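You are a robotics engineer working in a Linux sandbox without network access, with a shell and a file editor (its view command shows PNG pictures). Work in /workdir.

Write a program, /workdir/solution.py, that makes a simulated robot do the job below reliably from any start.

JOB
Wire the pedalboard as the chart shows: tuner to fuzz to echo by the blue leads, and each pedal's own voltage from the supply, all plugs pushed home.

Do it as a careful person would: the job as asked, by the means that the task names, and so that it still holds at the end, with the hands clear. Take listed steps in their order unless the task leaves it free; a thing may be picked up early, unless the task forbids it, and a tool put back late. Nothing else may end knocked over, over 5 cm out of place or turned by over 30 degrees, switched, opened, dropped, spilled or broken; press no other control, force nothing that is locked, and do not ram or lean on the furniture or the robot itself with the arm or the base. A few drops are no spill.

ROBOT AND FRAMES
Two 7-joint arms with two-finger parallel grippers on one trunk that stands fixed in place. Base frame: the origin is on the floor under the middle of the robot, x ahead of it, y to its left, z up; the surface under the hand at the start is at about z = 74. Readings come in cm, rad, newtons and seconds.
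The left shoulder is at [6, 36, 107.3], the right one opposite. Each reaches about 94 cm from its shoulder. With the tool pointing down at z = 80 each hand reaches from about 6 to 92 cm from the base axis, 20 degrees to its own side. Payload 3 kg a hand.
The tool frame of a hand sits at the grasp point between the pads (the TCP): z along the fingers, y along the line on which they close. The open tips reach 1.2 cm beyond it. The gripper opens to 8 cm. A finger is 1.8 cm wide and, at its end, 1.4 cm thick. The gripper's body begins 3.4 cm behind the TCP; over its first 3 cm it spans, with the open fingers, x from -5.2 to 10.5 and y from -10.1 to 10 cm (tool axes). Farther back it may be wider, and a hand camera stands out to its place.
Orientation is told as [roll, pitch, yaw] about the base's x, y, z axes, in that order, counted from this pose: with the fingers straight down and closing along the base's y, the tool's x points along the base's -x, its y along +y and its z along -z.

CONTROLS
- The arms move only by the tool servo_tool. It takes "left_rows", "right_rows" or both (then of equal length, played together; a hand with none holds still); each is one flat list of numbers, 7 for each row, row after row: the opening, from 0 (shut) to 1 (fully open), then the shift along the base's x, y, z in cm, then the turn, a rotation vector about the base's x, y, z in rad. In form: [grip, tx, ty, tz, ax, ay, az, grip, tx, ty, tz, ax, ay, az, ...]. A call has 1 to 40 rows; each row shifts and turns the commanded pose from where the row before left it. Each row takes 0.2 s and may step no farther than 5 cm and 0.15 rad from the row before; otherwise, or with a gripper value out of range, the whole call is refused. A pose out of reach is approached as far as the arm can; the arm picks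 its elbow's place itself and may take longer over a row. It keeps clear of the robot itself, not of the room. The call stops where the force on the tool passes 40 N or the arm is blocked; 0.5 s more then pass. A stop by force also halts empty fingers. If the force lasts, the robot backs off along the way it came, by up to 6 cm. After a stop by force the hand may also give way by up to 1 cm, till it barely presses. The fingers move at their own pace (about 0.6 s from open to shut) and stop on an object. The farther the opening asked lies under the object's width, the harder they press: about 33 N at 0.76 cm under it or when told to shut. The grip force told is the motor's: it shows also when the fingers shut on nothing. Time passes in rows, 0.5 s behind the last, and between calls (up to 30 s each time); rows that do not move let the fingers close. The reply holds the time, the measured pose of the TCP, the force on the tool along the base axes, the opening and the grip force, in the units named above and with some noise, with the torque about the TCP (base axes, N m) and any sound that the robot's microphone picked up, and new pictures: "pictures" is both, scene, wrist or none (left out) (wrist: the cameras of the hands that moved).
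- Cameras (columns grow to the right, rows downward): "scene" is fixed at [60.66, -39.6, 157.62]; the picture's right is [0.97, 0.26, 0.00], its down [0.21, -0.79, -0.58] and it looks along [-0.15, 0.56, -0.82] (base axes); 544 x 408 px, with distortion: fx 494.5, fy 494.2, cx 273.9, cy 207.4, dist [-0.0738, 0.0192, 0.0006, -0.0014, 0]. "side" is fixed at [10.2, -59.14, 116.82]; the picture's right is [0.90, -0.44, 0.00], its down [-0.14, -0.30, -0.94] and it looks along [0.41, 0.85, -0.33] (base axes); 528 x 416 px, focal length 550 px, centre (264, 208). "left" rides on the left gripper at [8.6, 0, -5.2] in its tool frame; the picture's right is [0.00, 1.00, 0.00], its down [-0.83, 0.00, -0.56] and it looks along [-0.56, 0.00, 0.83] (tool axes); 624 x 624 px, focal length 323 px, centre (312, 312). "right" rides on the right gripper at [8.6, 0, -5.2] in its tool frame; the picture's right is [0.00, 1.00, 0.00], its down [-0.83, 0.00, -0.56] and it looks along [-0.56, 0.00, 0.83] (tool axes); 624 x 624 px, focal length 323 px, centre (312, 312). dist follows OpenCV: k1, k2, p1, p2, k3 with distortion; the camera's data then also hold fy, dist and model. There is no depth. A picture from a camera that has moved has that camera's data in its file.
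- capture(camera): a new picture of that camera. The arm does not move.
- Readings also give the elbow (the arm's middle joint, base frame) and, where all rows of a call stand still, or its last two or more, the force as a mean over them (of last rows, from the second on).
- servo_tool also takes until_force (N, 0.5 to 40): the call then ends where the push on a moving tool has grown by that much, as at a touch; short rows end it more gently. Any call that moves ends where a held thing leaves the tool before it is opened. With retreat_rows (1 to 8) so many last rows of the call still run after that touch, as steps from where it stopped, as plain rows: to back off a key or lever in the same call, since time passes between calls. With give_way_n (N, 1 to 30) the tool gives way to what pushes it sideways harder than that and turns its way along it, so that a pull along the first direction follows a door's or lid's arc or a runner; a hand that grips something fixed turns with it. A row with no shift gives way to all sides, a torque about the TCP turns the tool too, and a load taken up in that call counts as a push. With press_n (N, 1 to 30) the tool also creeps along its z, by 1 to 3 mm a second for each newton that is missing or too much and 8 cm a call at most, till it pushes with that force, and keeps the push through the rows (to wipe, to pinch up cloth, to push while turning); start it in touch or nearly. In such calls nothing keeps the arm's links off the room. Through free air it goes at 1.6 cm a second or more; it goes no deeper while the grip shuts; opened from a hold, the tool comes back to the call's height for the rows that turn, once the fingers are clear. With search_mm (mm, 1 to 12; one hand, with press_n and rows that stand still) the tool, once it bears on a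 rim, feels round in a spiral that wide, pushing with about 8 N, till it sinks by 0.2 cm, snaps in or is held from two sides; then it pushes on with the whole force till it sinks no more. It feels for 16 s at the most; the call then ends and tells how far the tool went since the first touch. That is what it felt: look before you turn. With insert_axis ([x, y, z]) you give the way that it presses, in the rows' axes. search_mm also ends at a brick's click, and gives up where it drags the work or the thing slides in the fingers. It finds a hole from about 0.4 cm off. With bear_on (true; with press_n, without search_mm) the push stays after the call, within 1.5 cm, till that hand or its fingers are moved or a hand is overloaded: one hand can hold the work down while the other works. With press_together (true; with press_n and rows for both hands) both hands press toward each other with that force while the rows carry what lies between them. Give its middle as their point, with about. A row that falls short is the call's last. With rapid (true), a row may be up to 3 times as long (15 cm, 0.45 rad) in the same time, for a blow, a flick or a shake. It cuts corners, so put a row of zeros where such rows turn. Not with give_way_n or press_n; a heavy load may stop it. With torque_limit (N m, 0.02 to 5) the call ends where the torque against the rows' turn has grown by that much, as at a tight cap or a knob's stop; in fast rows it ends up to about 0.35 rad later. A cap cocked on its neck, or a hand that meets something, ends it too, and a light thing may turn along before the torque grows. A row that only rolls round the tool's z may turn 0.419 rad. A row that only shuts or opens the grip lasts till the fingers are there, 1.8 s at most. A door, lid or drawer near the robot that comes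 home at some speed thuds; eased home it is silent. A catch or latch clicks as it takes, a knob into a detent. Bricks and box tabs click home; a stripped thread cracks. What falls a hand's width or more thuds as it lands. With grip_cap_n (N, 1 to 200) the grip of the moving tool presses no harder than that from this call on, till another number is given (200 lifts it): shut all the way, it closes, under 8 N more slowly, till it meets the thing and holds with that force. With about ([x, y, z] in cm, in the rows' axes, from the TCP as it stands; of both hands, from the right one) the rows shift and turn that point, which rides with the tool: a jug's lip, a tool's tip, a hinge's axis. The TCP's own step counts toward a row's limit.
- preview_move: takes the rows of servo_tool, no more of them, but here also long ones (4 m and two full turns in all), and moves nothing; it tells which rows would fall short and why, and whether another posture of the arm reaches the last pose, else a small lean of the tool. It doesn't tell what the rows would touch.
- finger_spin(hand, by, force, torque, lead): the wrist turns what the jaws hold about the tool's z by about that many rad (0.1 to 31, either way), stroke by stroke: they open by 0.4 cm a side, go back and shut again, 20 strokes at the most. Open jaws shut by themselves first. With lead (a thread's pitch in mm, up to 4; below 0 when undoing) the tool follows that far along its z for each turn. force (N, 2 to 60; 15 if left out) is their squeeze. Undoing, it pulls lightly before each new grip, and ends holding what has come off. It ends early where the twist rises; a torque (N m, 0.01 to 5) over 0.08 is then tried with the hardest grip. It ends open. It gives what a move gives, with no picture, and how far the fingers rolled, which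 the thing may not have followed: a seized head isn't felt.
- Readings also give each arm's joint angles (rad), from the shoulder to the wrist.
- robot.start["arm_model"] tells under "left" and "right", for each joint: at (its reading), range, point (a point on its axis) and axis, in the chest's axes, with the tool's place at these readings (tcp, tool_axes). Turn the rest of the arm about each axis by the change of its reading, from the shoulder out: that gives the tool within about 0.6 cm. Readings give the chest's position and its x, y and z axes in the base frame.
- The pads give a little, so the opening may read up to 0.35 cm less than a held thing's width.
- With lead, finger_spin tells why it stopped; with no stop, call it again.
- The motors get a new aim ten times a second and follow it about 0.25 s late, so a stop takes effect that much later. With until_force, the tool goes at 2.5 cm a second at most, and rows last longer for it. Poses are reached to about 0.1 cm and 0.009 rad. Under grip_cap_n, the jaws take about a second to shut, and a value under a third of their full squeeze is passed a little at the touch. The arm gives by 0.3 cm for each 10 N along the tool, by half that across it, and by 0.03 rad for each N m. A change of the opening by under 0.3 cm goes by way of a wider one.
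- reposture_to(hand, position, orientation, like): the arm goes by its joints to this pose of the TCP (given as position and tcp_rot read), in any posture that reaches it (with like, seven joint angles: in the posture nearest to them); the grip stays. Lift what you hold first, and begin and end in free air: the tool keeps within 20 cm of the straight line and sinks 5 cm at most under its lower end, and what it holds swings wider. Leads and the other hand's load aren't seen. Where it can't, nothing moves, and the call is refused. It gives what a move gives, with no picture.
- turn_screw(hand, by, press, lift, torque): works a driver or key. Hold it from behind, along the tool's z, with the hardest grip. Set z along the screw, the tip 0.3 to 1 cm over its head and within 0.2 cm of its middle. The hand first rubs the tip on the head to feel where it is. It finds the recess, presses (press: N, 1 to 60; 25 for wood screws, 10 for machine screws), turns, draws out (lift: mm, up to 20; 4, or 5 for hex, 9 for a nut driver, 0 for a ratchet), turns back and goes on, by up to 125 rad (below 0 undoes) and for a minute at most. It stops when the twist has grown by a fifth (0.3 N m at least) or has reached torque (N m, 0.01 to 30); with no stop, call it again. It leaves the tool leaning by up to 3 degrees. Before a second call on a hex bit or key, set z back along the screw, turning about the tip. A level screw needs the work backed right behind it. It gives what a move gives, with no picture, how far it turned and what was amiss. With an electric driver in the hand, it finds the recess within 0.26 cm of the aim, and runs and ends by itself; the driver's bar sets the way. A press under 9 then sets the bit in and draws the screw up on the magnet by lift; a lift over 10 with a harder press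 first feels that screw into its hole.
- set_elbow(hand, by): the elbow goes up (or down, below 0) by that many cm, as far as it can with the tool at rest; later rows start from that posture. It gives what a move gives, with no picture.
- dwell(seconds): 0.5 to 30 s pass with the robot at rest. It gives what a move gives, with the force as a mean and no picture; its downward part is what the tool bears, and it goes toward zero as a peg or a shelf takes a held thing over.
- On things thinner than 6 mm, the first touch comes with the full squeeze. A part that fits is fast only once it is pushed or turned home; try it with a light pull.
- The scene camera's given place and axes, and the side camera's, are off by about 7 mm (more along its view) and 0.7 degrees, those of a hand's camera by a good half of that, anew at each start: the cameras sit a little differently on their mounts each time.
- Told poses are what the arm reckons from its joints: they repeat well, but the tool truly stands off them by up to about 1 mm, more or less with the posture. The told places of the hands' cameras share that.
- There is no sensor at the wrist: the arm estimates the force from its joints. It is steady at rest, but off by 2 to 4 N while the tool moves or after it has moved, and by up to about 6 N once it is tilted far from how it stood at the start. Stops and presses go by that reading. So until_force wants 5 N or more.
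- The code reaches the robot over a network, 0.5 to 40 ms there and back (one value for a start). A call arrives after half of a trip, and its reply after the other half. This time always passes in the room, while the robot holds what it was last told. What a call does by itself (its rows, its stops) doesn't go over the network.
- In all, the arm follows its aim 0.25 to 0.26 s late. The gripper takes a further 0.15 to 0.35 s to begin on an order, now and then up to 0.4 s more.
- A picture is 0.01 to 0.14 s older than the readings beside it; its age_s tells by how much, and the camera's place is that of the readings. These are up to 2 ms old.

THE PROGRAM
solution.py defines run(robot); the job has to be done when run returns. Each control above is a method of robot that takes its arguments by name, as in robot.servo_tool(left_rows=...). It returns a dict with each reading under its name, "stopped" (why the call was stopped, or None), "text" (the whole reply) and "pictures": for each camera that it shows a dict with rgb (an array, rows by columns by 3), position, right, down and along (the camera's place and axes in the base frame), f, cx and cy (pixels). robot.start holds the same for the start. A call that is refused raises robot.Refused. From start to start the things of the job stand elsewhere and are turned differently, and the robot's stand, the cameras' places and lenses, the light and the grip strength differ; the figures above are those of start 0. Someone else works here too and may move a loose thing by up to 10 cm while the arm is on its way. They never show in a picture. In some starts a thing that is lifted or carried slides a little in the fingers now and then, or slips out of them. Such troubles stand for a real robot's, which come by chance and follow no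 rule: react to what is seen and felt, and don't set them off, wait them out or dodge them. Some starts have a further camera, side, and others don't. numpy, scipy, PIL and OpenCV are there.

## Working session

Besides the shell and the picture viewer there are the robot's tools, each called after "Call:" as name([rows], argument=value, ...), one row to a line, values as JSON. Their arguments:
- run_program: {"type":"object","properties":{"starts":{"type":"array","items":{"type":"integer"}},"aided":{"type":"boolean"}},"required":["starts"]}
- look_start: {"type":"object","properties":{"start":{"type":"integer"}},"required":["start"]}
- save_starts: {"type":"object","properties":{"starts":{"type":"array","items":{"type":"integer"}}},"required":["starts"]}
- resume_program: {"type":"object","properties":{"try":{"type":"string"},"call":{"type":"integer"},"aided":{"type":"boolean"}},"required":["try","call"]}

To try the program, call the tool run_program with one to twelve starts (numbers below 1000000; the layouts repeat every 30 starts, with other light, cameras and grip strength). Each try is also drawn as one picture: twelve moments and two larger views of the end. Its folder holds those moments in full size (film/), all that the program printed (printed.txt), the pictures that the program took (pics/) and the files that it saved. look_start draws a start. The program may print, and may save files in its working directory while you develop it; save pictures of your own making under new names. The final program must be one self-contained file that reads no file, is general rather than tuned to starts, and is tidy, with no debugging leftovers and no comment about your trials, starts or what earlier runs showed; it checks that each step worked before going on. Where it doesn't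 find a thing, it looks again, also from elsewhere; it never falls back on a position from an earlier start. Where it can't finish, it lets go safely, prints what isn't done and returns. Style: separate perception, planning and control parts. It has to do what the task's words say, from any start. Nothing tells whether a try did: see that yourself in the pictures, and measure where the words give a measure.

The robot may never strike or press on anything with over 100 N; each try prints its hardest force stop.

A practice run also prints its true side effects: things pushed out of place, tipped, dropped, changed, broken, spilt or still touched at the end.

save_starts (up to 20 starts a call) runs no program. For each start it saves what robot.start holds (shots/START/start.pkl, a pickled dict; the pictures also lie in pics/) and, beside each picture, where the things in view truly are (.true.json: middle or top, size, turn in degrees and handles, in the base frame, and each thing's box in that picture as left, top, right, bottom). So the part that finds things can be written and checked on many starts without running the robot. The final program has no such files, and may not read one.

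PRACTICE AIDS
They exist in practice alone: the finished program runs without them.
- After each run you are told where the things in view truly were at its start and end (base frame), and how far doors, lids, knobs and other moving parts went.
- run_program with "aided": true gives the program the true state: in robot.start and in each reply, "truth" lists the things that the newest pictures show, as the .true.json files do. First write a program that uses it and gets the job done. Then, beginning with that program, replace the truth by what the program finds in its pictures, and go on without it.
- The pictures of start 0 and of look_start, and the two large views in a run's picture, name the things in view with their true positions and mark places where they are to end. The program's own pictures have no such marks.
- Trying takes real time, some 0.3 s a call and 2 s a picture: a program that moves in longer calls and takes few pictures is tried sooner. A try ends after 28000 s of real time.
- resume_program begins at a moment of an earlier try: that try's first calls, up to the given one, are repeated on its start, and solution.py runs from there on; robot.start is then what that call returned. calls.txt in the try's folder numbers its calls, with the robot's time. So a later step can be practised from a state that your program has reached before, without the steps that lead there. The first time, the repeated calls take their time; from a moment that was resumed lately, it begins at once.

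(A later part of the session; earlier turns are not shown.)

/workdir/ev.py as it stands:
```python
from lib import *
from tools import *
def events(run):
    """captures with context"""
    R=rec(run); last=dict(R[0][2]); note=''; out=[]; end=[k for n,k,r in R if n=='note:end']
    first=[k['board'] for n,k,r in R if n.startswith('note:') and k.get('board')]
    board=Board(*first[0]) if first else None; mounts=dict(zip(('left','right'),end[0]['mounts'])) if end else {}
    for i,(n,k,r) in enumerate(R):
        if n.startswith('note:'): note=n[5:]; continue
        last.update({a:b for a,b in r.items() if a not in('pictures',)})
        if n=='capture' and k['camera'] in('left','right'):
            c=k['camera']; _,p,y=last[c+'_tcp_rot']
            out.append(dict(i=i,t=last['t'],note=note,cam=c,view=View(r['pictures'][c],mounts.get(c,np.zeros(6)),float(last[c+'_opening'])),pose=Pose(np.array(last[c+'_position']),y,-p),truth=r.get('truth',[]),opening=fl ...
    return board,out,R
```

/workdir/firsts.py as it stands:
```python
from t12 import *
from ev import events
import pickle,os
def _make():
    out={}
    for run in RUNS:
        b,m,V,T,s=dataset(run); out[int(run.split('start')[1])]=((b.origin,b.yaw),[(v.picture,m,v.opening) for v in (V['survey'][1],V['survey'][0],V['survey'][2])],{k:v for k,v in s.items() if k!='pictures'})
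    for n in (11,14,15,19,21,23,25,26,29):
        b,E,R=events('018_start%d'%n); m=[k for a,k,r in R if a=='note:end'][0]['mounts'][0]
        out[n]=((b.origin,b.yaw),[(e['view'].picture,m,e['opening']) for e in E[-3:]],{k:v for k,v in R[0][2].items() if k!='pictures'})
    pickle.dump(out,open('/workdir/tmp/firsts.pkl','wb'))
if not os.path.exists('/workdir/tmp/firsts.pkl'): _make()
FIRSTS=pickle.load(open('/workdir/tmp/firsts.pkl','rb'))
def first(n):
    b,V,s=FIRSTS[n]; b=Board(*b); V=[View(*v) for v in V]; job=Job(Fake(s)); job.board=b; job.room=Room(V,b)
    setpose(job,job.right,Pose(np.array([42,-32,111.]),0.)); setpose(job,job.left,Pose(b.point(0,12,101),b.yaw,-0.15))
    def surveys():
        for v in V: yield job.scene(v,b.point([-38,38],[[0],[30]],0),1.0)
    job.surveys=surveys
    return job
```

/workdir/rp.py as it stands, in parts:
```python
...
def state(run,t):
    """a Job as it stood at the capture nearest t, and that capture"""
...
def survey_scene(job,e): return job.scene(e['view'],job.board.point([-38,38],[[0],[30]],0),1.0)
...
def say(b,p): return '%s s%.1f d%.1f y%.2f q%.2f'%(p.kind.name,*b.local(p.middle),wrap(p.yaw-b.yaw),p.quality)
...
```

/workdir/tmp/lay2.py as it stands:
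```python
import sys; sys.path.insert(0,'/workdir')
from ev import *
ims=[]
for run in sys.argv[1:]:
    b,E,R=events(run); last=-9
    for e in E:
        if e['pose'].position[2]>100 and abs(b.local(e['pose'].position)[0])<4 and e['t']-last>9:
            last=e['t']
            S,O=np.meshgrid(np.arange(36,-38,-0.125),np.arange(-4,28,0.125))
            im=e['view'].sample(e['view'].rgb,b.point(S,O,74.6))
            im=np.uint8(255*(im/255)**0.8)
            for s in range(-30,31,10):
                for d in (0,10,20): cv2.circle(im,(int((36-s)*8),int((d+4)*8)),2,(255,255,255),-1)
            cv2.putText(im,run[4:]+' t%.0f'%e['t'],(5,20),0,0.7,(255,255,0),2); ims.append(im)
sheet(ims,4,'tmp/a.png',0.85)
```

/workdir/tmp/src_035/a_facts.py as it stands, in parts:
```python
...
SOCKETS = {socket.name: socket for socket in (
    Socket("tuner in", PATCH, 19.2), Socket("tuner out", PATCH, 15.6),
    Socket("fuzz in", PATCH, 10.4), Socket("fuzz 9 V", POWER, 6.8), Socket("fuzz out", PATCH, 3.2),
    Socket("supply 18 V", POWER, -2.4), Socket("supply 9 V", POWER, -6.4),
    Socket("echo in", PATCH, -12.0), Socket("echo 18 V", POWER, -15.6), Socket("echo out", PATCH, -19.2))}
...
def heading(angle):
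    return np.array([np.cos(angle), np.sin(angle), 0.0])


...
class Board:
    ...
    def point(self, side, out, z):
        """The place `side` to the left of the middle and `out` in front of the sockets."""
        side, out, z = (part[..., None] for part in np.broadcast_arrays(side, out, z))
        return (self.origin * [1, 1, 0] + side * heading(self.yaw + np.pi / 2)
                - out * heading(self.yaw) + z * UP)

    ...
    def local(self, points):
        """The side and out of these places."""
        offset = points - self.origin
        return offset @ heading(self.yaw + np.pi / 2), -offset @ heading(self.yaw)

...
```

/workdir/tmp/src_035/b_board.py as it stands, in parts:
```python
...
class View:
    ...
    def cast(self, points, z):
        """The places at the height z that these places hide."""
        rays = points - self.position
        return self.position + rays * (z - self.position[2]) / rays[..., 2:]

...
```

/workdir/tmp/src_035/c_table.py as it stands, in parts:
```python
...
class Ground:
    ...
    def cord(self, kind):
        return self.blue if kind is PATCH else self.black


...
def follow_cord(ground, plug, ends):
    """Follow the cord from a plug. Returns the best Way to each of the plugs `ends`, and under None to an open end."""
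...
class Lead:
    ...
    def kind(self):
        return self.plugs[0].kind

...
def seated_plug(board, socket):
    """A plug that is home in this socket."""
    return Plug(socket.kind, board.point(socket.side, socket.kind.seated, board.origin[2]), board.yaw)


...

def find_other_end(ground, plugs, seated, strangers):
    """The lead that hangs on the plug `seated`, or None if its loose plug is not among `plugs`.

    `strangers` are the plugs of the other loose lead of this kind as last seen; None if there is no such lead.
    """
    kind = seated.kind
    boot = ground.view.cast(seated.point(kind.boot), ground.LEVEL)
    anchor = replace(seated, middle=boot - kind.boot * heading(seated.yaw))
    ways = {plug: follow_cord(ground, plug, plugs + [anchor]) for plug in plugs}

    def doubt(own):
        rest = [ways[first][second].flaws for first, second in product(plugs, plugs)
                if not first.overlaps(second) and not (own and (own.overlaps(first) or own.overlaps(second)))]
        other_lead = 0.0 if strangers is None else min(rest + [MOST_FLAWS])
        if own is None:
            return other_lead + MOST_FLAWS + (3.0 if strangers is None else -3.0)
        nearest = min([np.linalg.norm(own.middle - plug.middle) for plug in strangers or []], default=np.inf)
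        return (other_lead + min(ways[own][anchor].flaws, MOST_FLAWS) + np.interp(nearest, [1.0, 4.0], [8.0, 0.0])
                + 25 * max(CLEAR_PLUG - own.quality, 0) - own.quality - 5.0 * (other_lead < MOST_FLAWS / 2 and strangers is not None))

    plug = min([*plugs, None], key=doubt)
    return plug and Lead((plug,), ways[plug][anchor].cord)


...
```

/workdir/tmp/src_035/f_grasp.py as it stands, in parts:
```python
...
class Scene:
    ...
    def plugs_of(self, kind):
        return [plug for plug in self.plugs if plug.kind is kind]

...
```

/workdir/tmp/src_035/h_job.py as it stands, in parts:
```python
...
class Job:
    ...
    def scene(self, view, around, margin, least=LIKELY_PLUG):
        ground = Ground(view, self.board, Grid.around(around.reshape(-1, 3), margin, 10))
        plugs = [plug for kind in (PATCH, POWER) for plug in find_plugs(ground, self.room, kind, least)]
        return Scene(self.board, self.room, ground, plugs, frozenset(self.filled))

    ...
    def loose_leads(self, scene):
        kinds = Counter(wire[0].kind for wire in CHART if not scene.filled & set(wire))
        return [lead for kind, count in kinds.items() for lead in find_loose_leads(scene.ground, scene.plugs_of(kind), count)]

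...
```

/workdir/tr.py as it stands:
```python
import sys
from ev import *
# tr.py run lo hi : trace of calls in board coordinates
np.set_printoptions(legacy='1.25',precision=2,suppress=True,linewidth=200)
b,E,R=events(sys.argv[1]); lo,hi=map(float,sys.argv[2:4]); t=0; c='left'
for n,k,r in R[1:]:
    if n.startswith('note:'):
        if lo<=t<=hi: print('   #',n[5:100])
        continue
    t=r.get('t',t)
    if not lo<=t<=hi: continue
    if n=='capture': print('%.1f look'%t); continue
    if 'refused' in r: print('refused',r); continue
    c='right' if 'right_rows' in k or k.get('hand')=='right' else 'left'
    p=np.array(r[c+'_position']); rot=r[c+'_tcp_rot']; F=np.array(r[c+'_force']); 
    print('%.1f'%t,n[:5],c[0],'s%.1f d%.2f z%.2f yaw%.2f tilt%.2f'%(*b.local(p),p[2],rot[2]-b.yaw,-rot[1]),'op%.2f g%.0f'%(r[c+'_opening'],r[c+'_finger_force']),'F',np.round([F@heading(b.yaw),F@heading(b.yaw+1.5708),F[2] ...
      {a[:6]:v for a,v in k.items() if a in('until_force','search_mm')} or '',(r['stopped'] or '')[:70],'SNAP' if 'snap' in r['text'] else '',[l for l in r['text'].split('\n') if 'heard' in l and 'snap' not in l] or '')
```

```bash
cd /workdir && python tr.py 035_start60 320 400 | cut -c1-230 | head -40; python - <<'E'
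from ev import *
b,E,R=events('035_start60')
for n,k,r in R[1:]:
    if r and r.get('t',0)>325 and n!='capture': print(n,r['t'],r['right_joint angles'],r['right_position'],r['right_force'],r['right_elbow'],'L',r['left_position'], k if n=='reposture_to' else '')
    if r and 'refused' in r: print(k); break
print(R[0][2]['arm_model']['right']['range'])
E
python tmp/lay2.py 035_start60
```

```text
320.7 servo l s15.3 d10.01 z75.71 yaw-0.01 tilt-0.01 op2.16 g0 F [ 0 -2  0]    
322.5 servo l s15.3 d10.00 z86.97 yaw-0.01 tilt-0.01 op2.16 g0 F [ 1 -1  0]    
326.8 servo l s15.3 d10.03 z96.11 yaw-0.00 tilt-0.01 op7.98 g0 F [ 1 -2  0] {'until_': 7.0}   
328.1 servo l s2.7 d12.01 z101.04 yaw0.00 tilt-0.15 op7.98 g0 F [1 0 1]    
328.1 look
   # Taking a black plug to supply 18 V with the right hand.
332.8 repos l s2.7 d11.99 z101.03 yaw0.00 tilt-0.15 op7.98 g0 F [ 1 -1  1]    
334.4 servo l s15.0 d22.92 z111.03 yaw0.15 tilt0.00 op7.98 g0 F [ 0 -1 -1]    
337.0 servo r s-24.0 d12.99 z88.98 yaw0.50 tilt0.25 op8.00 g0 F [ 0 -2  0]    
337.0 look
338.4 servo r s-18.0 d9.07 z87.01 yaw-0.01 tilt0.10 op8.00 g0 F [ 1 -1 -1]    
338.4 look
339.7 servo r s-12.0 d12.94 z87.98 yaw-0.29 tilt0.25 op8.00 g0 F [1 0 1]    
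339.7 look
342.2 servo r s-12.0 d12.08 z87.04 yaw0.50 tilt0.25 op8.00 g0 F [ 3 -1  2]    
342.2 look
343.4 servo r s-6.1 d11.95 z87.93 yaw0.10 tilt0.24 op8.00 g0 F [-1 -1  0]    
343.4 look
347.8 servo r s12.2 d13.61 z87.01 yaw1.99 tilt0.00 op1.83 g0 F [ 0 -2  1]    
347.8 look
349.8 servo r s8.0 d11.88 z79.95 yaw1.68 tilt-0.00 op2.42 g0 F [-1  0  0]    
353.1 servo r s7.9 d11.76 z75.34 yaw1.68 tilt0.00 op2.42 g0 F [ 0 -2  0] {'until_': 8.0}   
354.2 servo r s8.0 d11.77 z75.37 yaw1.68 tilt0.00 op0.94 g41 F [ 0 -2  0]    
362.8 servo r s11.5 d13.93 z94.06 yaw1.68 tilt0.32 op0.94 g41 F [ 0 -1  0] {'until_': 8.0}   
366.6 servo r s12.5 d14.57 z101.11 yaw1.69 tilt0.42 op0.94 g41 F [ 0 -2  1] {'until_': 8.0} stopped in row 17 (right hand): the force on the tool changed by as mu  
   # Trouble: the lead is caught or has slipped out
369.6 servo r s8.0 d11.82 z79.04 yaw1.67 tilt0.00 op0.94 g41 F [-1  1  1]    
372.1 servo r s8.0 d11.76 z76.26 yaw1.68 tilt0.00 op0.94 g41 F [ 0 -1  2] {'until_': 7.0} stopped in row 10 (right hand): the force on the tool changed by as mu  
372.8 servo r s8.0 d11.73 z76.64 yaw1.68 tilt0.00 op0.94 g41 F [-1  1  0]    
373.9 servo r s8.0 d11.74 z76.65 yaw1.68 tilt0.00 op1.85 g0 F [0 1 0]    
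375.7 servo r s8.0 d11.78 z86.95 yaw1.68 tilt0.00 op1.85 g0 F [0 0 0]    
380.6 servo r s8.0 d11.79 z96.12 yaw1.68 tilt0.00 op7.96 g0 F [ 0  0 -2] {'until_': 7.0}   
refused {'refused': 'it found no way there; nothing moved'}
   # Trouble: it found no way there; nothing moved
refused {'refused': 'it found no way there; nothing moved'}
   # Trouble: it found no way there; nothing moved
refused {'refused': 'it found no way there; nothing moved'}
   # Trouble: it found no way there; nothing moved
refused {'refused': 'it found no way there; nothing moved'}
   # Trouble: it found no way there; nothing moved
servo_tool 326.8 [0.031, -0.902, -0.194, 2.714, -0.157, 1.325, -0.051] [34.18, -41.99, 111.06] [-2.3, -0.5, 0.6] [-13.69, -38.21, 133.21] L [50.77, 30.33, 96.11] 
servo_tool 328.1 [0.031, -0.902, -0.194, 2.714, -0.157, 1.325, -0.051] [34.16, -41.97, 111.07] [-0.3, 0.7, 1.5] [-13.69, -38.21, 133.21] L [46.95, 18.2, 101.04] 
reposture_to 332.8 [0.031, -0.902, -0.194, 2.714, -0.157, 1.325, -0.051] [34.17, -41.99, 111.06] [-1.9, 0.8, -1.0] [-13.69, -38.21, 133.21] L [46.97, 18.2, 101.03] {'hand': 'left', 'position': [46.95, 18.2, 101.04], 'orientation': [0.004, 0.147, -0.146], 'like': [0.20040909022598666, -0.1520589855440941, 0.1929795332358577, 2.3793689986073248, 0.07397985137836989, 1.055495458462829, 0.2023642203323064]}
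servo_tool 334.4 [0.031, -0.902, -0.194, 2.714, -0.157, 1.325, -0.051] [34.17, -41.95, 111.07] [0.0, 1.3, -0.1] [-13.69, -38.21, 133.21] L [37.98, 31.99, 111.03] 
servo_tool 337.0 [0.272, 0.026, 0.351, 2.681, -0.374, 0.215, 0.625] [42.04, -8.03, 88.98] [-0.4, -2.2, -0.5] [13.49, -31.0, 138.7] L [37.97, 32.02, 110.99] 
servo_tool 338.4 [0.36, 0.265, 0.316, 2.349, -0.337, 0.489, 1.108] [46.8, -2.73, 87.01] [0.3, -1.5, -1.0] [19.89, -28.0, 135.69] L [37.98, 31.99, 110.98] 
servo_tool 339.7 [0.616, 0.293, 0.222, 2.25, -0.553, 0.6, 1.73] [43.86, 3.79, 87.98] [1.4, -0.2, 1.3] [18.71, -24.8, 135.19] L [37.99, 32.02, 110.95] 
servo_tool 342.2 [0.438, 0.311, 0.325, 2.327, -0.616, 0.344, 0.949] [44.71, 3.68, 87.04] [2.6, -1.6, 1.9] [20.41, -26.41, 135.0] L [38.01, 31.98, 110.95] 
servo_tool 343.4 [0.611, 0.407, 0.262, 2.103, -0.571, 0.559, 1.37] [45.71, 9.49, 87.93] [-1.3, -1.3, -0.2] [21.0, -22.9, 133.19] L [38.01, 31.97, 110.96] 
servo_tool 347.8 [0.517, 1.08, 0.796, 1.176, -0.744, 1.171, -0.529] [46.77, 27.83, 87.01] [-0.2, -1.9, 1.2] [29.68, -15.8, 117.09] L [38.01, 31.97, 110.98] 
servo_tool 349.8 [0.443, 1.073, 0.717, 1.367, -0.773, 0.988, -0.201] [47.86, 23.39, 79.95] [-0.8, -0.1, -0.4] [31.49, -17.89, 116.91] L [38.01, 32.0, 110.98] 
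servo_tool 353.1 [0.471, 1.155, 0.675, 1.323, -0.789, 0.932, -0.206] [47.97, 23.34, 75.34] [-0.8, -2.1, 0.5] [31.69, -17.11, 114.1] L [38.01, 31.99, 110.98] 
servo_tool 354.2 [0.471, 1.155, 0.675, 1.323, -0.789, 0.934, -0.206] [47.97, 23.35, 75.37] [0.0, -1.6, 0.4] [31.71, -17.09, 114.2] L [38.01, 31.99, 110.97] 
servo_tool 362.8 [0.271, 0.883, 0.908, 1.55, -0.679, 0.775, -0.213] [46.35, 27.19, 94.06] [0.3, -1.2, 0.0] [30.9, -22.3, 123.4] L [38.01, 31.99, 110.97] 
servo_tool 366.6 [0.206, 0.824, 1.012, 1.559, -0.635, 0.771, -0.234] [45.87, 28.25, 101.11] [-0.5, -1.6, 0.8] [30.19, -23.82, 125.51] L [37.98, 32.03, 111.15] 
servo_tool 369.6 [0.443, 1.091, 0.712, 1.361, -0.778, 0.972, -0.19] [47.92, 23.38, 79.04] [-0.3, 1.4, 0.6] [31.6, -17.9, 116.4] L [37.99, 32.01, 111.14] 
servo_tool 372.1 [0.463, 1.138, 0.686, 1.337, -0.792, 0.939, -0.202] [47.98, 23.36, 76.26] [-0.6, -0.7, 2.5] [31.71, -17.31, 114.67] L [38.0, 32.02, 111.13] 
servo_tool 372.8 [0.459, 1.138, 0.693, 1.332, -0.78, 0.955, -0.213] [48.01, 23.36, 76.64] [-1.0, 0.7, 0.3] [31.81, -17.42, 114.79] L [38.0, 32.01, 111.13] 
servo_tool 373.9 [0.459, 1.138, 0.693, 1.332, -0.78, 0.953, -0.213] [48.0, 23.37, 76.65] [0.2, 0.9, 0.5] [31.81, -17.42, 114.79] L [38.0, 32.01, 111.13] 
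servo_tool 375.7 [0.414, 0.956, 0.757, 1.395, -0.7, 1.063, -0.232] [47.96, 23.38, 86.95] [0.4, -0.1, 0.4] [30.5, -18.99, 120.59] L [38.02, 32.02, 111.12] 
servo_tool 380.6 [0.209, 1.11, 1.248, 1.319, -1.04, 1.403, -0.122] [47.95, 23.37, 96.12] [0.5, 0.2, -1.6] [33.19, -22.19, 119.01] L [38.0, 32.01, 111.13] 
{'hand': 'right', 'position': [47.95, 23.37, 96.12], 'orientation': [-0.002, -0.002, 1.531], 'like': [0.3982131935551461, 0.8362843221708206, 0.8072646730092187, 1.3558550850831932, -0.611243030804788, 1.202306140326958, -0.27617314594973086]}
[[-2.86234, 2.86234], [-1.72788, 1.72788], [-2.86234, 2.86234], [0.10472, 3.03687], [-2.86234, 2.86234], [-0.57596, 3.12414], [-3.64774, 2.07694]]
```

View /workdir/tmp/a.png

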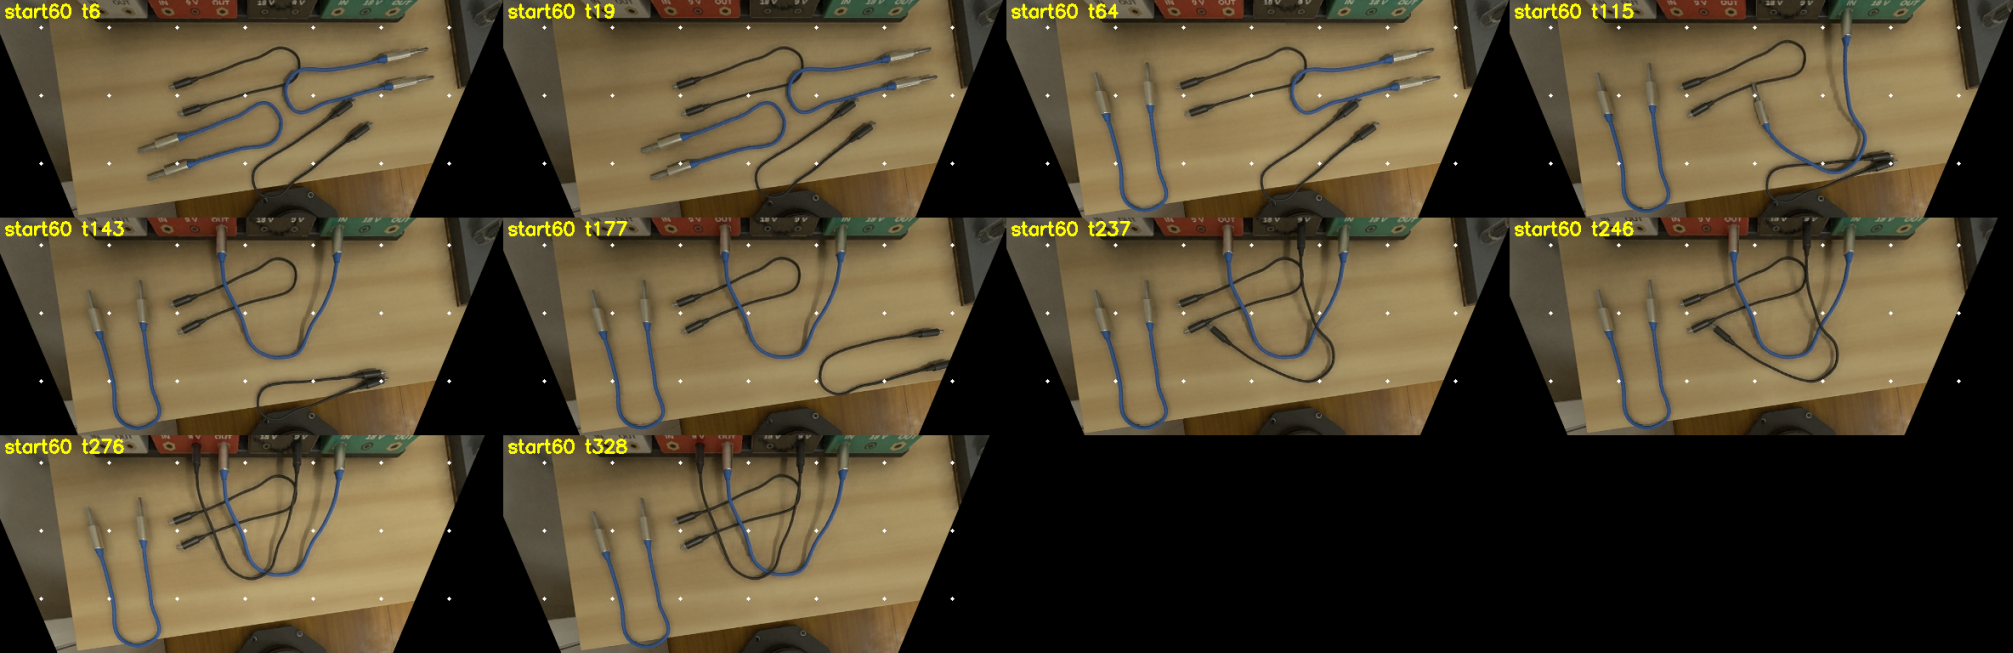

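```bash
cd /workdir && cat runs/035_start69/printed.txt | head -30; cat runs/035_start81/printed.txt | head -30; python tmp/lay2.py 035_start69 035_start81
```

```text
18 blue>echo in left
73 blue>fuzz out left
105 black>supply 9 V left
118 Trouble: something is in the way of the fingers
133 black>supply 9 V left
141 Trouble: there is no room for the fingers
154 black>supply 18 V left
212 black>echo 18 V left
237   rock -0.3 True
250 blue>fuzz in left
293   hold [-1.36  0.03  0.54  0.01  0.57]
308 blue>tuner out left
344 Trouble: no loose lead is to be seen
350 Trouble: no loose lead is to be seen
357 Trouble: no loose lead is to be seen
363 Trouble: no loose lead is to be seen
369 Trouble: no loose lead is to be seen
375 Trouble: no loose lead is to be seen
382 Trouble: no loose lead is to be seen
real 957 cpu 52 {'servo_tool': 735, 'capture': 121, 'dwell': 29, 'reposture_to': 1} 6
19 blue>echo in left
58   hold [-1.12  0.03  0.4  -0.01  0.53]
73 blue>fuzz out left
88   hold [-1.4   0.01  0.44 -0.04  0.47]
103 black>supply 18 V left
170 Laying the lead in supply 18 V again left
227 black>supply 18 V left
285 black>echo 18 V left
318 black>fuzz 9 V left
366   rock -0.3 True
378 Laying the lead in fuzz 9 V again left
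429 Laying the lead in fuzz 9 V again left
480 black>supply 9 V left
532 black>fuzz 9 V left
535 Trouble: there is no room for the fingers
541 Laying the lead in supply 9 V again left
592 black>fuzz 9 V left
595 Trouble: there is no room for the fingers
602 Laying the lead in supply 9 V again left
651 black>supply 9 V left
703 Laying the lead in supply 9 V again left
752 black>supply 9 V left
806 Laying the lead in supply 9 V again left
real 1985 cpu 59 {'servo_tool': 1676, 'capture': 99, 'reposture_to': 12, 'dwell': 123} 5
```

View /workdir/tmp/a.png

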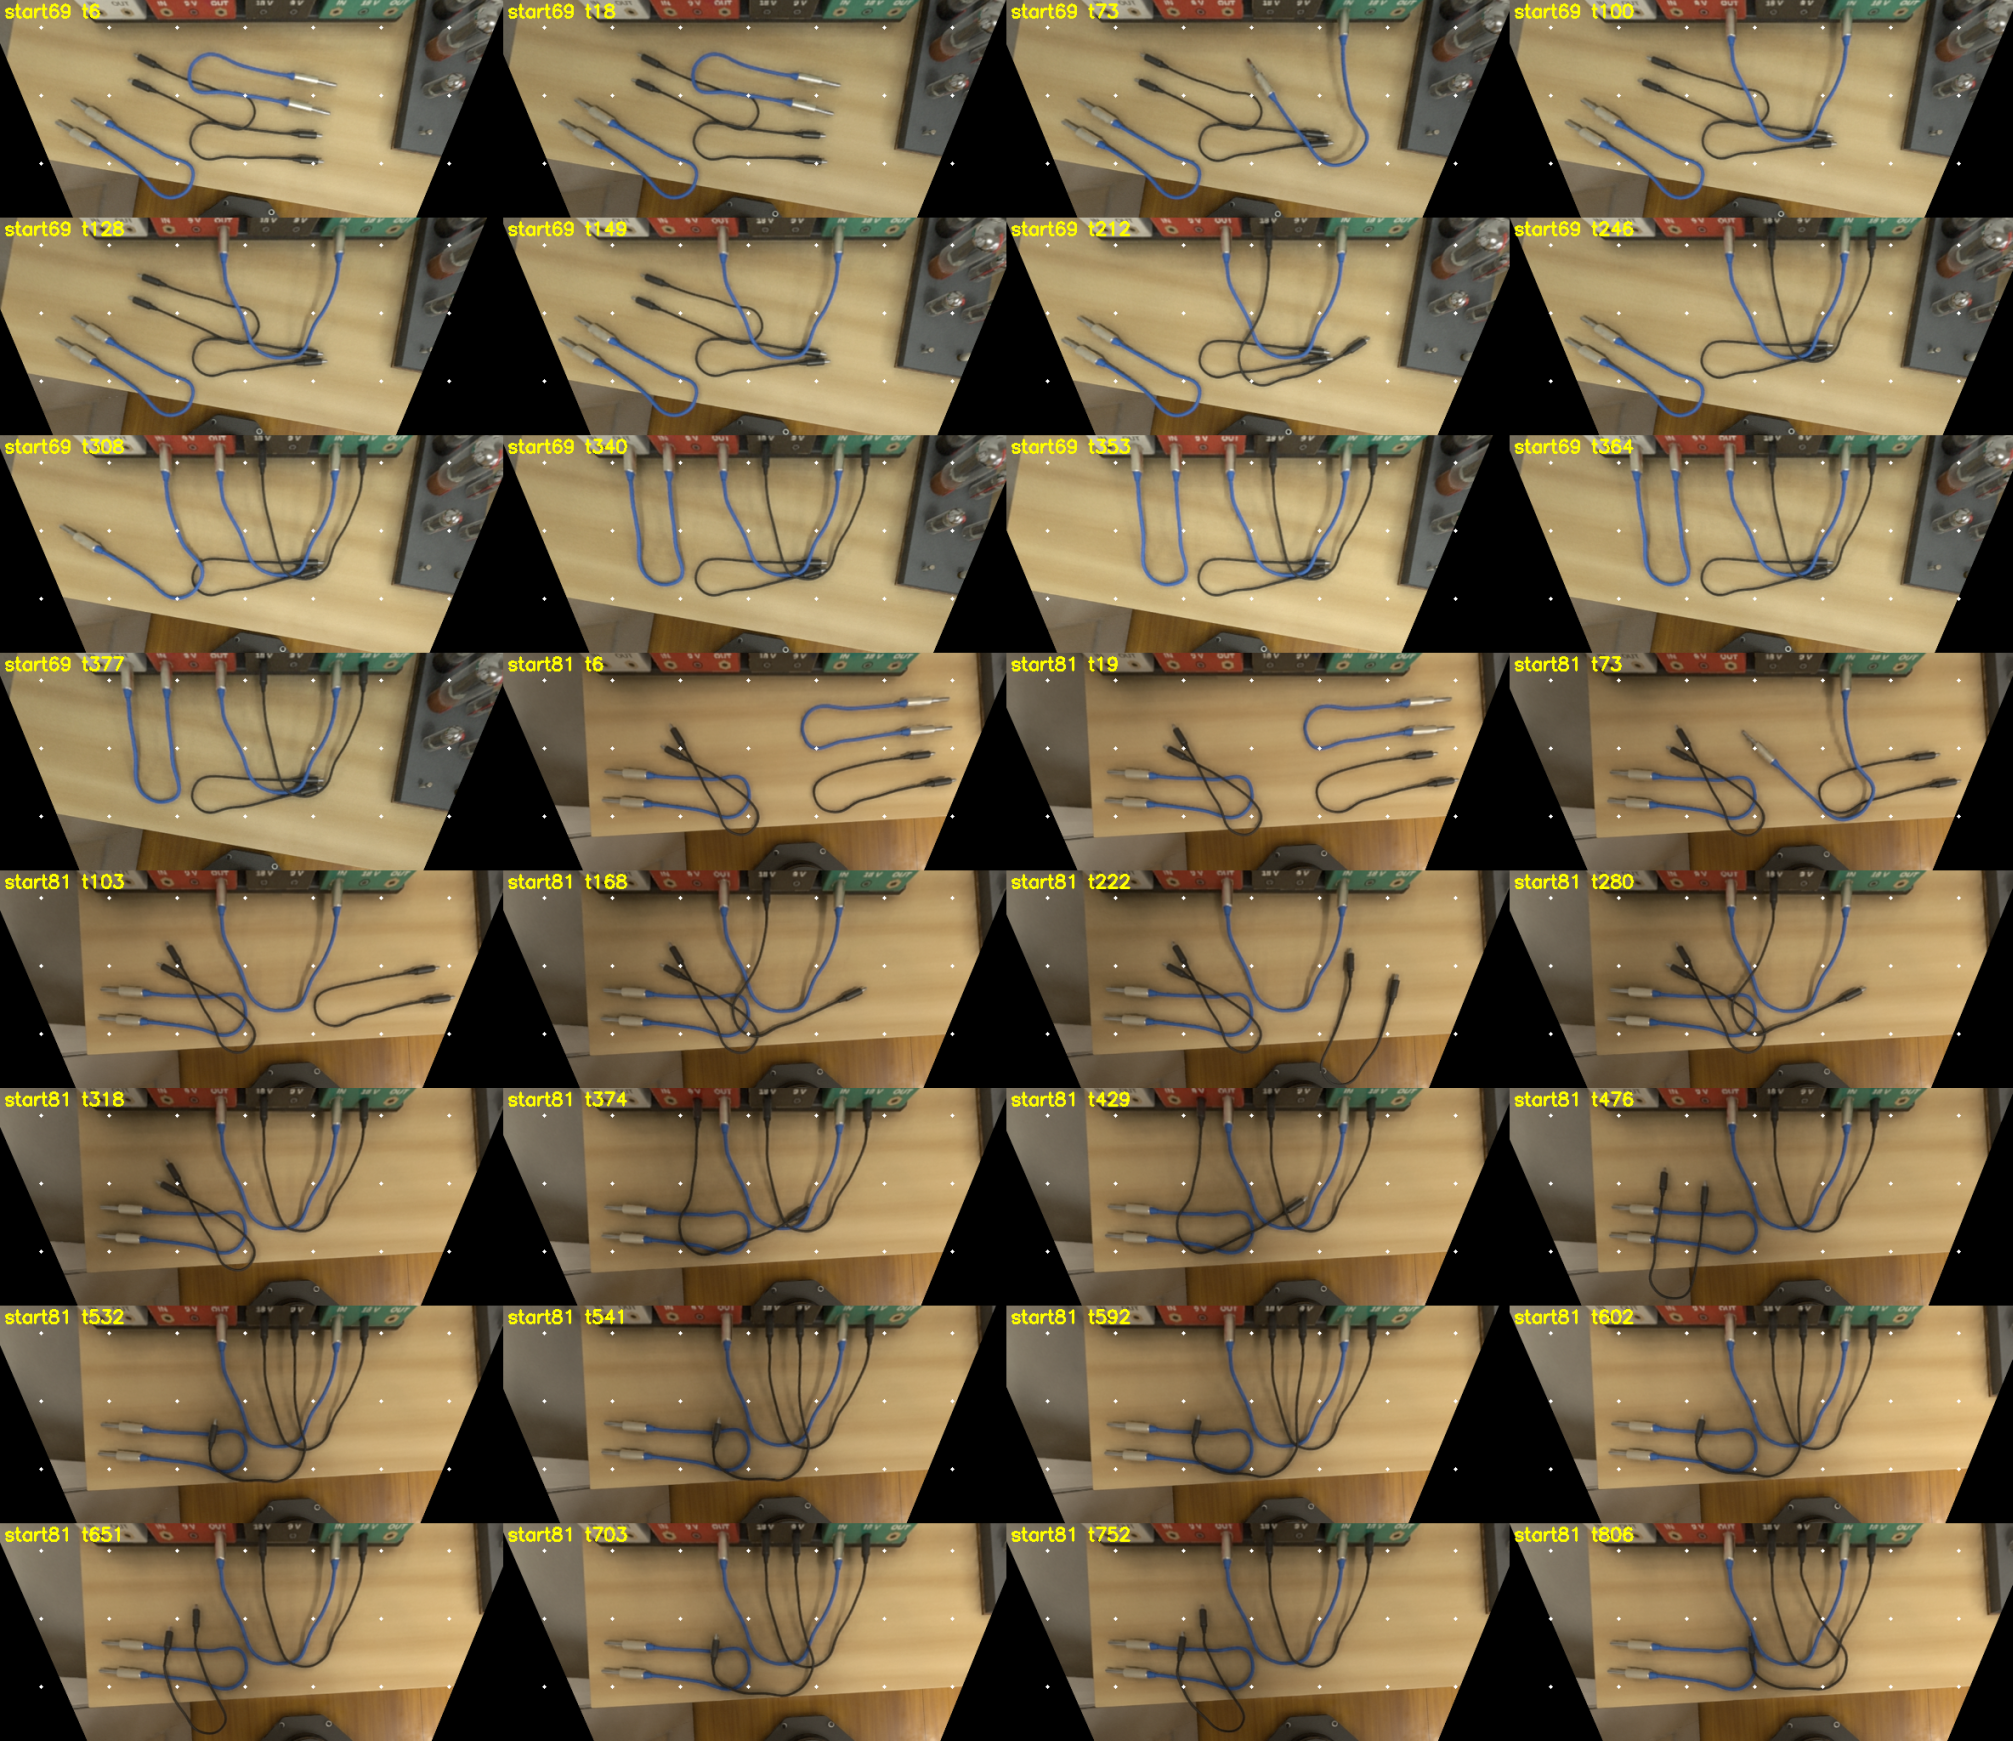

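```bash
cd /workdir && cat > tmp/q5.py <<'E'
import sys; sys.path.insert(0,'/workdir')
from t13 import *
for a in sys.argv[2:]:
    run,t=a.split(':')
    job,e=state(run,float(t)); b=job.board
    sc=job.scene(e['view'],b.point([-38,38],[[0],[30]],0),1.0,least=float(sys.argv[1]))
    print(a,[say(b,p) for p in sc.plugs])
    for l in job.loose_leads(sc):
        print('  ',[say(b,p) for p in l.plugs],'%.1f %.2f'%(l.flaws,l.doubt),np.round(b.local(np.r_[l.cord[26],0]),1))
E
python tmp/q5.py 0.38 035_start69:100 035_start69:149 035_start69:246 035_start69:340 035_start69:353; python rp.py 035_start81:168,280,532,703; python tr.py 035_start81 160 175 | cut -c1-150
```

```text
035_start69:100 ['blue s22.6 d12.4 y1.00 q0.89', 'blue s24.9 d15.6 y1.04 q0.86', 'blue s3.5 d-1.4 y0.01 q0.52', 'blue s-13.6 d-1.5 y-0.03 q0.52', 'blue s1.1 d14.6 y1.25 q0.49', 'black s15.2 d8.5 y1.16 q0.88', 'black s13.8 d5.1 y1.19 q0.87', 'black s-10.0 d17.1 y-1.51 q0.73', 'black s4.2 d13.6 y1.38 q0.62', 'black s1.0 d14.4 y-1.83 q0.51', 'black s-22.3 d17.1 y2.90 q0.43', 'black s23.7 d-7.7 y2.11 q0.39', 'black s24.0 d-7.5 y-1.06 q0.34']
   ['black s15.2 d8.5 y1.16 q0.88', 'black s13.8 d5.1 y1.19 q0.87'] 2.5 0.00 [-1.1 13.7]
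   ['black s-10.0 d17.1 y-1.51 q0.73', 'black s1.0 d14.4 y-1.83 q0.51'] 9.5 0.00 [ 7.3 18. ]
   ['blue s22.6 d12.4 y1.00 q0.89', 'blue s24.9 d15.6 y1.04 q0.86'] 1.1 0.00 [ 7.8 23. ]
   ['blue s-13.6 d-1.5 y-0.03 q0.52', 'blue s3.5 d-1.4 y0.01 q0.52'] 1.3 0.00 [-7.3 16.2]
035_start69:149 ['blue s22.6 d12.4 y1.00 q0.90', 'blue s24.9 d15.6 y1.04 q0.88', 'blue s3.7 d-1.4 y0.01 q0.53', 'blue s-13.2 d-1.5 y0.00 q0.52', 'blue s-12.5 d5.4 y2.94 q0.50', 'black s15.2 d8.5 y1.17 q0.91', 'black s13.8 d5.1 y1.18 q0.88', 'black s-10.5 d16.9 y-1.44 q0.61', 'black s3.7 d13.8 y-2.10 q0.54', 'black s-22.2 d17.1 y2.91 q0.44', 'black s-30.7 d19.0 y-0.60 q0.41', 'black s-30.7 d18.9 y2.55 q0.37', 'black s1.8 d14.1 y1.77 q0.41', 'black s1.7 d14.1 y-1.33 q0.31']
   ['black s15.2 d8.5 y1.17 q0.91', 'black s13.8 d5.1 y1.18 q0.88'] 2.5 0.00 [-1.2 13.7]
   ['black s-10.5 d16.9 y-1.44 q0.61', 'black s1.8 d14.1 y1.77 q0.41'] 11.0 0.41 [ 7.  18.2]
   ['blue s24.9 d15.6 y1.04 q0.88', 'blue s22.6 d12.4 y1.00 q0.90'] 1.1 0.00 [ 8.9 24.1]
   ['blue s-13.2 d-1.5 y0.00 q0.52', 'blue s3.7 d-1.4 y0.01 q0.53'] 1.4 0.00 [-7.2 16.2]
035_start69:246 ['blue s22.7 d12.4 y1.00 q0.88', 'blue s24.9 d15.6 y1.04 q0.87', 'blue s-10.4 d11.4 y-0.49 q0.55', 'blue s3.8 d-1.5 y0.03 q0.53', 'blue s-13.7 d-1.4 y-0.16 q0.53', 'black s-2.2 d1.7 y0.15 q0.47', 'black s-11.7 d15.3 y2.72 q0.45', 'black s-17.3 d1.8 y-0.19 q0.45', 'black s-22.2 d17.1 y2.90 q0.44']
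   ['black s-2.2 d1.7 y0.15 q0.47', 'black s-17.3 d1.8 y-0.19 q0.45'] 2.8 0.00 [-8.7 17.1]
   ['blue s22.7 d12.4 y1.00 q0.88', 'blue s24.9 d15.6 y1.04 q0.87'] 1.0 0.00 [ 7.8 23. ]
   ['blue s3.8 d-1.5 y0.03 q0.53', 'blue s-13.7 d-1.4 y-0.16 q0.53'] 1.7 0.00 [-2.8 15.9]
035_start69:340 ['blue s-10.5 d11.3 y-0.48 q0.54', 'blue s18.1 d-1.4 y0.18 q0.53', 'blue s-13.3 d-1.5 y-0.02 q0.53', 'blue s11.6 d-1.4 y-0.02 q0.52', 'blue s3.6 d-1.5 y0.02 q0.52', 'blue s-12.5 d5.5 y2.94 q0.48', 'blue s10.5 d11.7 y0.15 q0.44', 'blue s-6.0 d19.0 y2.62 q0.42', 'black s-17.3 d1.9 y-0.22 q0.45', 'black s-22.3 d17.1 y2.91 q0.45', 'black s-2.5 d1.4 y0.07 q0.39']
   ['black s-2.5 d1.4 y0.07 q0.39', 'black s-17.3 d1.9 y-0.22 q0.45'] 3.4 0.00 [-8.4 17. ]
035_start69:353 ['blue s-10.6 d11.6 y-0.50 q0.55', 'blue s16.8 d-1.4 y0.02 q0.53', 'blue s11.1 d-1.4 y0.00 q0.53', 'blue s3.0 d-1.5 y-0.00 q0.52', 'blue s-14.4 d-1.4 y-0.15 q0.52', 'blue s10.7 d6.4 y-3.05 q0.44', 'blue s-6.4 d19.0 y2.67 q0.42', 'blue s16.2 d11.9 y-3.10 q0.42', 'black s-17.9 d2.0 y-0.25 q0.47', 'black s-3.1 d1.6 y0.05 q0.39', 'black s-3.0 d1.8 y-3.13 q0.24']
   ['black s-3.1 d1.6 y0.05 q0.39', 'black s-17.9 d2.0 y-0.25 q0.47'] 3.4 0.00 [-8.9 17.1]
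035_start81 168 ['echo in', 'fuzz out', 'supply 18 V']
   blue s17.8 d13.8 y1.48 q0.96 ['y1.48 t0.00 o2.7 c0.0', 'y1.65 t0.00 o3.0 c0.0', 'y1.30 t0.00 o3.0 c0.1']
   blue s18.2 d18.1 y1.49 q0.95 ['y1.31 t0.00 o3.0 c0.2', 'y1.49 t0.00 o2.7 c0.2', 'y1.66 t0.00 o3.0 c0.2']
   black s-15.3 d14.2 y-1.16 q0.88 ['y-1.68 t0.00 o3.6 c1.1', 'y-1.51 t0.00 o3.1 c1.3', 'y-1.68 t0.00 o3.6 c1.4']
   black s11.1 d10.8 y1.06 q0.80 ['y0.19 t0.00 o5.1 c4.1', 'y0.36 t0.00 o4.2 c4.5', 'y0.54 t0.00 o3.6 c4.9']
   black s10.7 d8.2 y0.55 q0.72 ['y-0.15 t0.00 o4.2 c1.9', 'y-0.33 t0.00 o5.1 c2.1', 'y-0.33 t0.00 o5.1 c2.3']
035_start81 280 ['echo in', 'fuzz out', 'supply 18 V']
   blue s17.8 d13.8 y1.49 q0.98 ['y1.49 t0.00 o2.7 c0.0', 'y1.66 t0.00 o3.0 c0.1', 'y1.31 t0.00 o3.0 c0.1']
   blue s18.2 d18.0 y1.49 q0.97 ['y1.49 t0.00 o2.7 c0.1', 'y1.31 t0.00 o3.0 c0.1', 'y1.66 t0.00 o3.0 c0.2']
   black s-14.4 d14.1 y-1.14 q0.87 ['y-1.32 t0.00 o2.7 c1.2', 'y-1.49 t0.00 o3.1 c1.3', 'y-1.32 t0.00 o2.7 c1.3']
   black s11.0 d10.8 y1.06 q0.82 ['y0.19 t0.00 o5.1 c4.1', 'y0.36 t0.00 o4.2 c4.5', 'y0.54 t0.00 o3.6 c5.0']
   black s10.6 d8.2 y0.54 q0.73 ['y-0.15 t0.00 o4.2 c1.9', 'y-0.33 t0.00 o5.1 c2.3', 'y-0.33 t0.00 o5.1 c2.4']
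035_start81 532 ['echo in', 'fuzz out', 'supply 18 V', 'echo 18 V', 'supply 9 V']
   blue s17.8 d13.8 y1.46 q0.94 ['y1.46 t0.00 o2.7 c0.0', 'y1.63 t0.00 o3.0 c0.0', 'y1.28 t0.00 o3.0 c0.0']
   blue s18.1 d18.1 y1.48 q0.90 ['y1.48 t0.00 o2.7 c0.1', 'y1.30 t0.00 o3.0 c0.1', 'y1.65 t0.00 o3.0 c0.1']
   black s4.7 d14.8 y-0.16 q0.81 ['y-1.04 t0.00 o5.1 c1.5', 'y-0.86 t0.00 o4.2 c1.6', 'y-1.04 t0.00 o5.1 c1.9']
035_start81 703 ['echo in', 'fuzz out', 'supply 18 V', 'echo 18 V', 'supply 9 V']
   blue s17.7 d13.8 y1.48 q0.94 ['y1.48 t0.00 o2.7 c0.0', 'y1.65 t0.00 o3.0 c0.0', 'y1.30 t0.00 o3.0 c0.0']
   blue s18.1 d18.0 y1.49 q0.92 ['y1.49 t0.00 o2.7 c0.0', 'y1.66 t0.00 o3.0 c0.1', 'y1.31 t0.00 o3.0 c0.1']
   black s4.9 d14.4 y-0.08 q0.87 ['y-0.96 t0.00 o5.1 c1.9', 'y-0.78 t0.00 o4.2 c1.9', 'y-0.96 t0.00 o5.1 c2.0']
160.0 servo l s-2.5 d1.22 z78.65 yaw-0.00 tilt-0.04 op0.96 g26 F [0 1 2] {'until_': 15.0} stopped in row 10 (left hand): the force on the tool changed
   #   push True -0.16 -0.54
161.1 servo l s-2.5 d1.23 z78.75 yaw-0.00 tilt-0.04 op1.87 g0 F [2 1 2]    
162.7 servo l s-2.5 d1.19 z86.99 yaw-0.00 tilt-0.04 op1.87 g0 F [2 0 2]    
167.0 servo l s-2.5 d1.22 z95.94 yaw-0.00 tilt-0.04 op7.99 g0 F [1 0 2] {'until_': 7.0}   
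168.1 servo l s-0.0 d11.97 z100.95 yaw-0.00 tilt-0.14 op7.99 g0 F [2 1 2]    
168.1 look
170.0 servo l s14.0 d14.01 z101.03 yaw0.00 tilt-0.15 op7.99 g0 F [1 0 2]    
170.0 look
   # Laying the lead in supply 18 V again with the left hand.
174.5 repos l s14.0 d14.01 z101.00 yaw0.01 tilt-0.16 op7.99 g0 F [1 1 2]    
```

```bash
cd /workdir && cat > tmp/q6.py <<'E'
import sys; sys.path.insert(0,'/workdir')
from t13 import *
run,t0,t1,name=sys.argv[1:5]
job,e=state(run,float(t0)); b=job.board
leads=job.loose_leads(survey_scene(job,e))
for l in leads: print('  ',[say(b,p) for p in l.plugs],'%.1f %.2f'%(l.flaws,l.doubt))
for t in t1.split(','):
    job,e=state(run,float(t)); sc=survey_scene(job,e); so=SOCKETS[name]; plugs=sc.plugs_of(so.kind)
    seated=seated_plug(b,so); kind=so.kind; ground=sc.ground
    boot = ground.view.cast(seated.point(kind.boot), ground.LEVEL)
    anchor = replace(seated, middle=boot - kind.boot * heading(seated.yaw))
    for p in plugs:
        w=follow_cord(ground,p,plugs+[anchor]); print(t,say(b,p),np.round([w[q].flaws for q in plugs+[anchor]],1))
    for l in leads:
        if l.kind is kind:
            o=find_other_end(ground,plugs,seated,list(l.plugs)); print('   strangers',say(b,l.plugs[0]),'->',o and say(b,o.plugs[0]))
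E
python tmp/q6.py 035_start81 103 168,170 'supply 18 V'
```

```text
   ['black s-28.6 d14.8 y-1.45 q0.92', 'black s-26.4 d10.5 y-1.41 q0.90'] 1.4 0.00
   ['black s11.0 d10.6 y1.07 q0.78', 'black s10.6 d8.1 y0.55 q0.71'] 5.3 0.05
   ['blue s17.8 d13.7 y1.48 q0.95', 'blue s18.1 d18.0 y1.49 q0.92'] 1.9 0.00
168 black s-15.3 d14.2 y-1.16 q0.88 [32.2  6.   4.6  2.9]
168 black s11.1 d10.8 y1.06 q0.80 [ 5.6 39.  38.5 11.4]
168 black s10.7 d8.2 y0.55 q0.72 [ 4.4 34.4 38.4 10. ]
   strangers black s-28.6 d14.8 y-1.45 q0.92 -> black s10.7 d8.2 y0.55 q0.72
   strangers black s11.0 d10.6 y1.07 q0.78 -> None
170 black s-15.7 d13.9 y-1.19 q0.85 [32.7  3.2  3.  20.8 22.4]
170 black s10.6 d8.1 y0.58 q0.77 [ 3.6 19.2 16.6 19.7 34.7]
170 black s11.0 d10.6 y1.09 q0.70 [ 3.2 22.1 19.2 21.3 34.8]
170 black s-1.9 d20.0 y2.03 q0.67 [20.8 60.7 59.1 39.5 49.3]
   strangers black s-28.6 d14.8 y-1.45 q0.92 -> black s10.6 d8.1 y0.58 q0.77
   strangers black s11.0 d10.6 y1.07 q0.78 -> black s-1.9 d20.0 y2.03 q0.67
```

```bash
cd /workdir && cat runs/035_start77/printed.txt | grep -v hold | head -30; python tmp/lay2.py 035_start77
```

```text
19 Dragging a blue lead into the open left
50 Dragging a black lead into the open left
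83 blue>echo in left
135 blue>fuzz out left
154 Trouble: fuzz out is not where it was
184 blue>fuzz out left
187 Trouble: there is no room for the fingers
194 blue>fuzz out left
233 black cord to LAY left
290 black>LAY left
349 black>LAY left
410 black>LAY left
471 black>supply 18 V left
531 Laying the lead in supply 18 V again left
584 black>echo 18 V left
622 black>LAY left
629 Trouble: there is no room for the fingers
642 Unplugging echo 18 V to make way for another lead.
662 Laying the lead in supply 18 V again left
real 1468 cpu 82 {'servo_tool': 1166, 'capture': 118, 'dwell': 67, 'reposture_to': 15} 3
```

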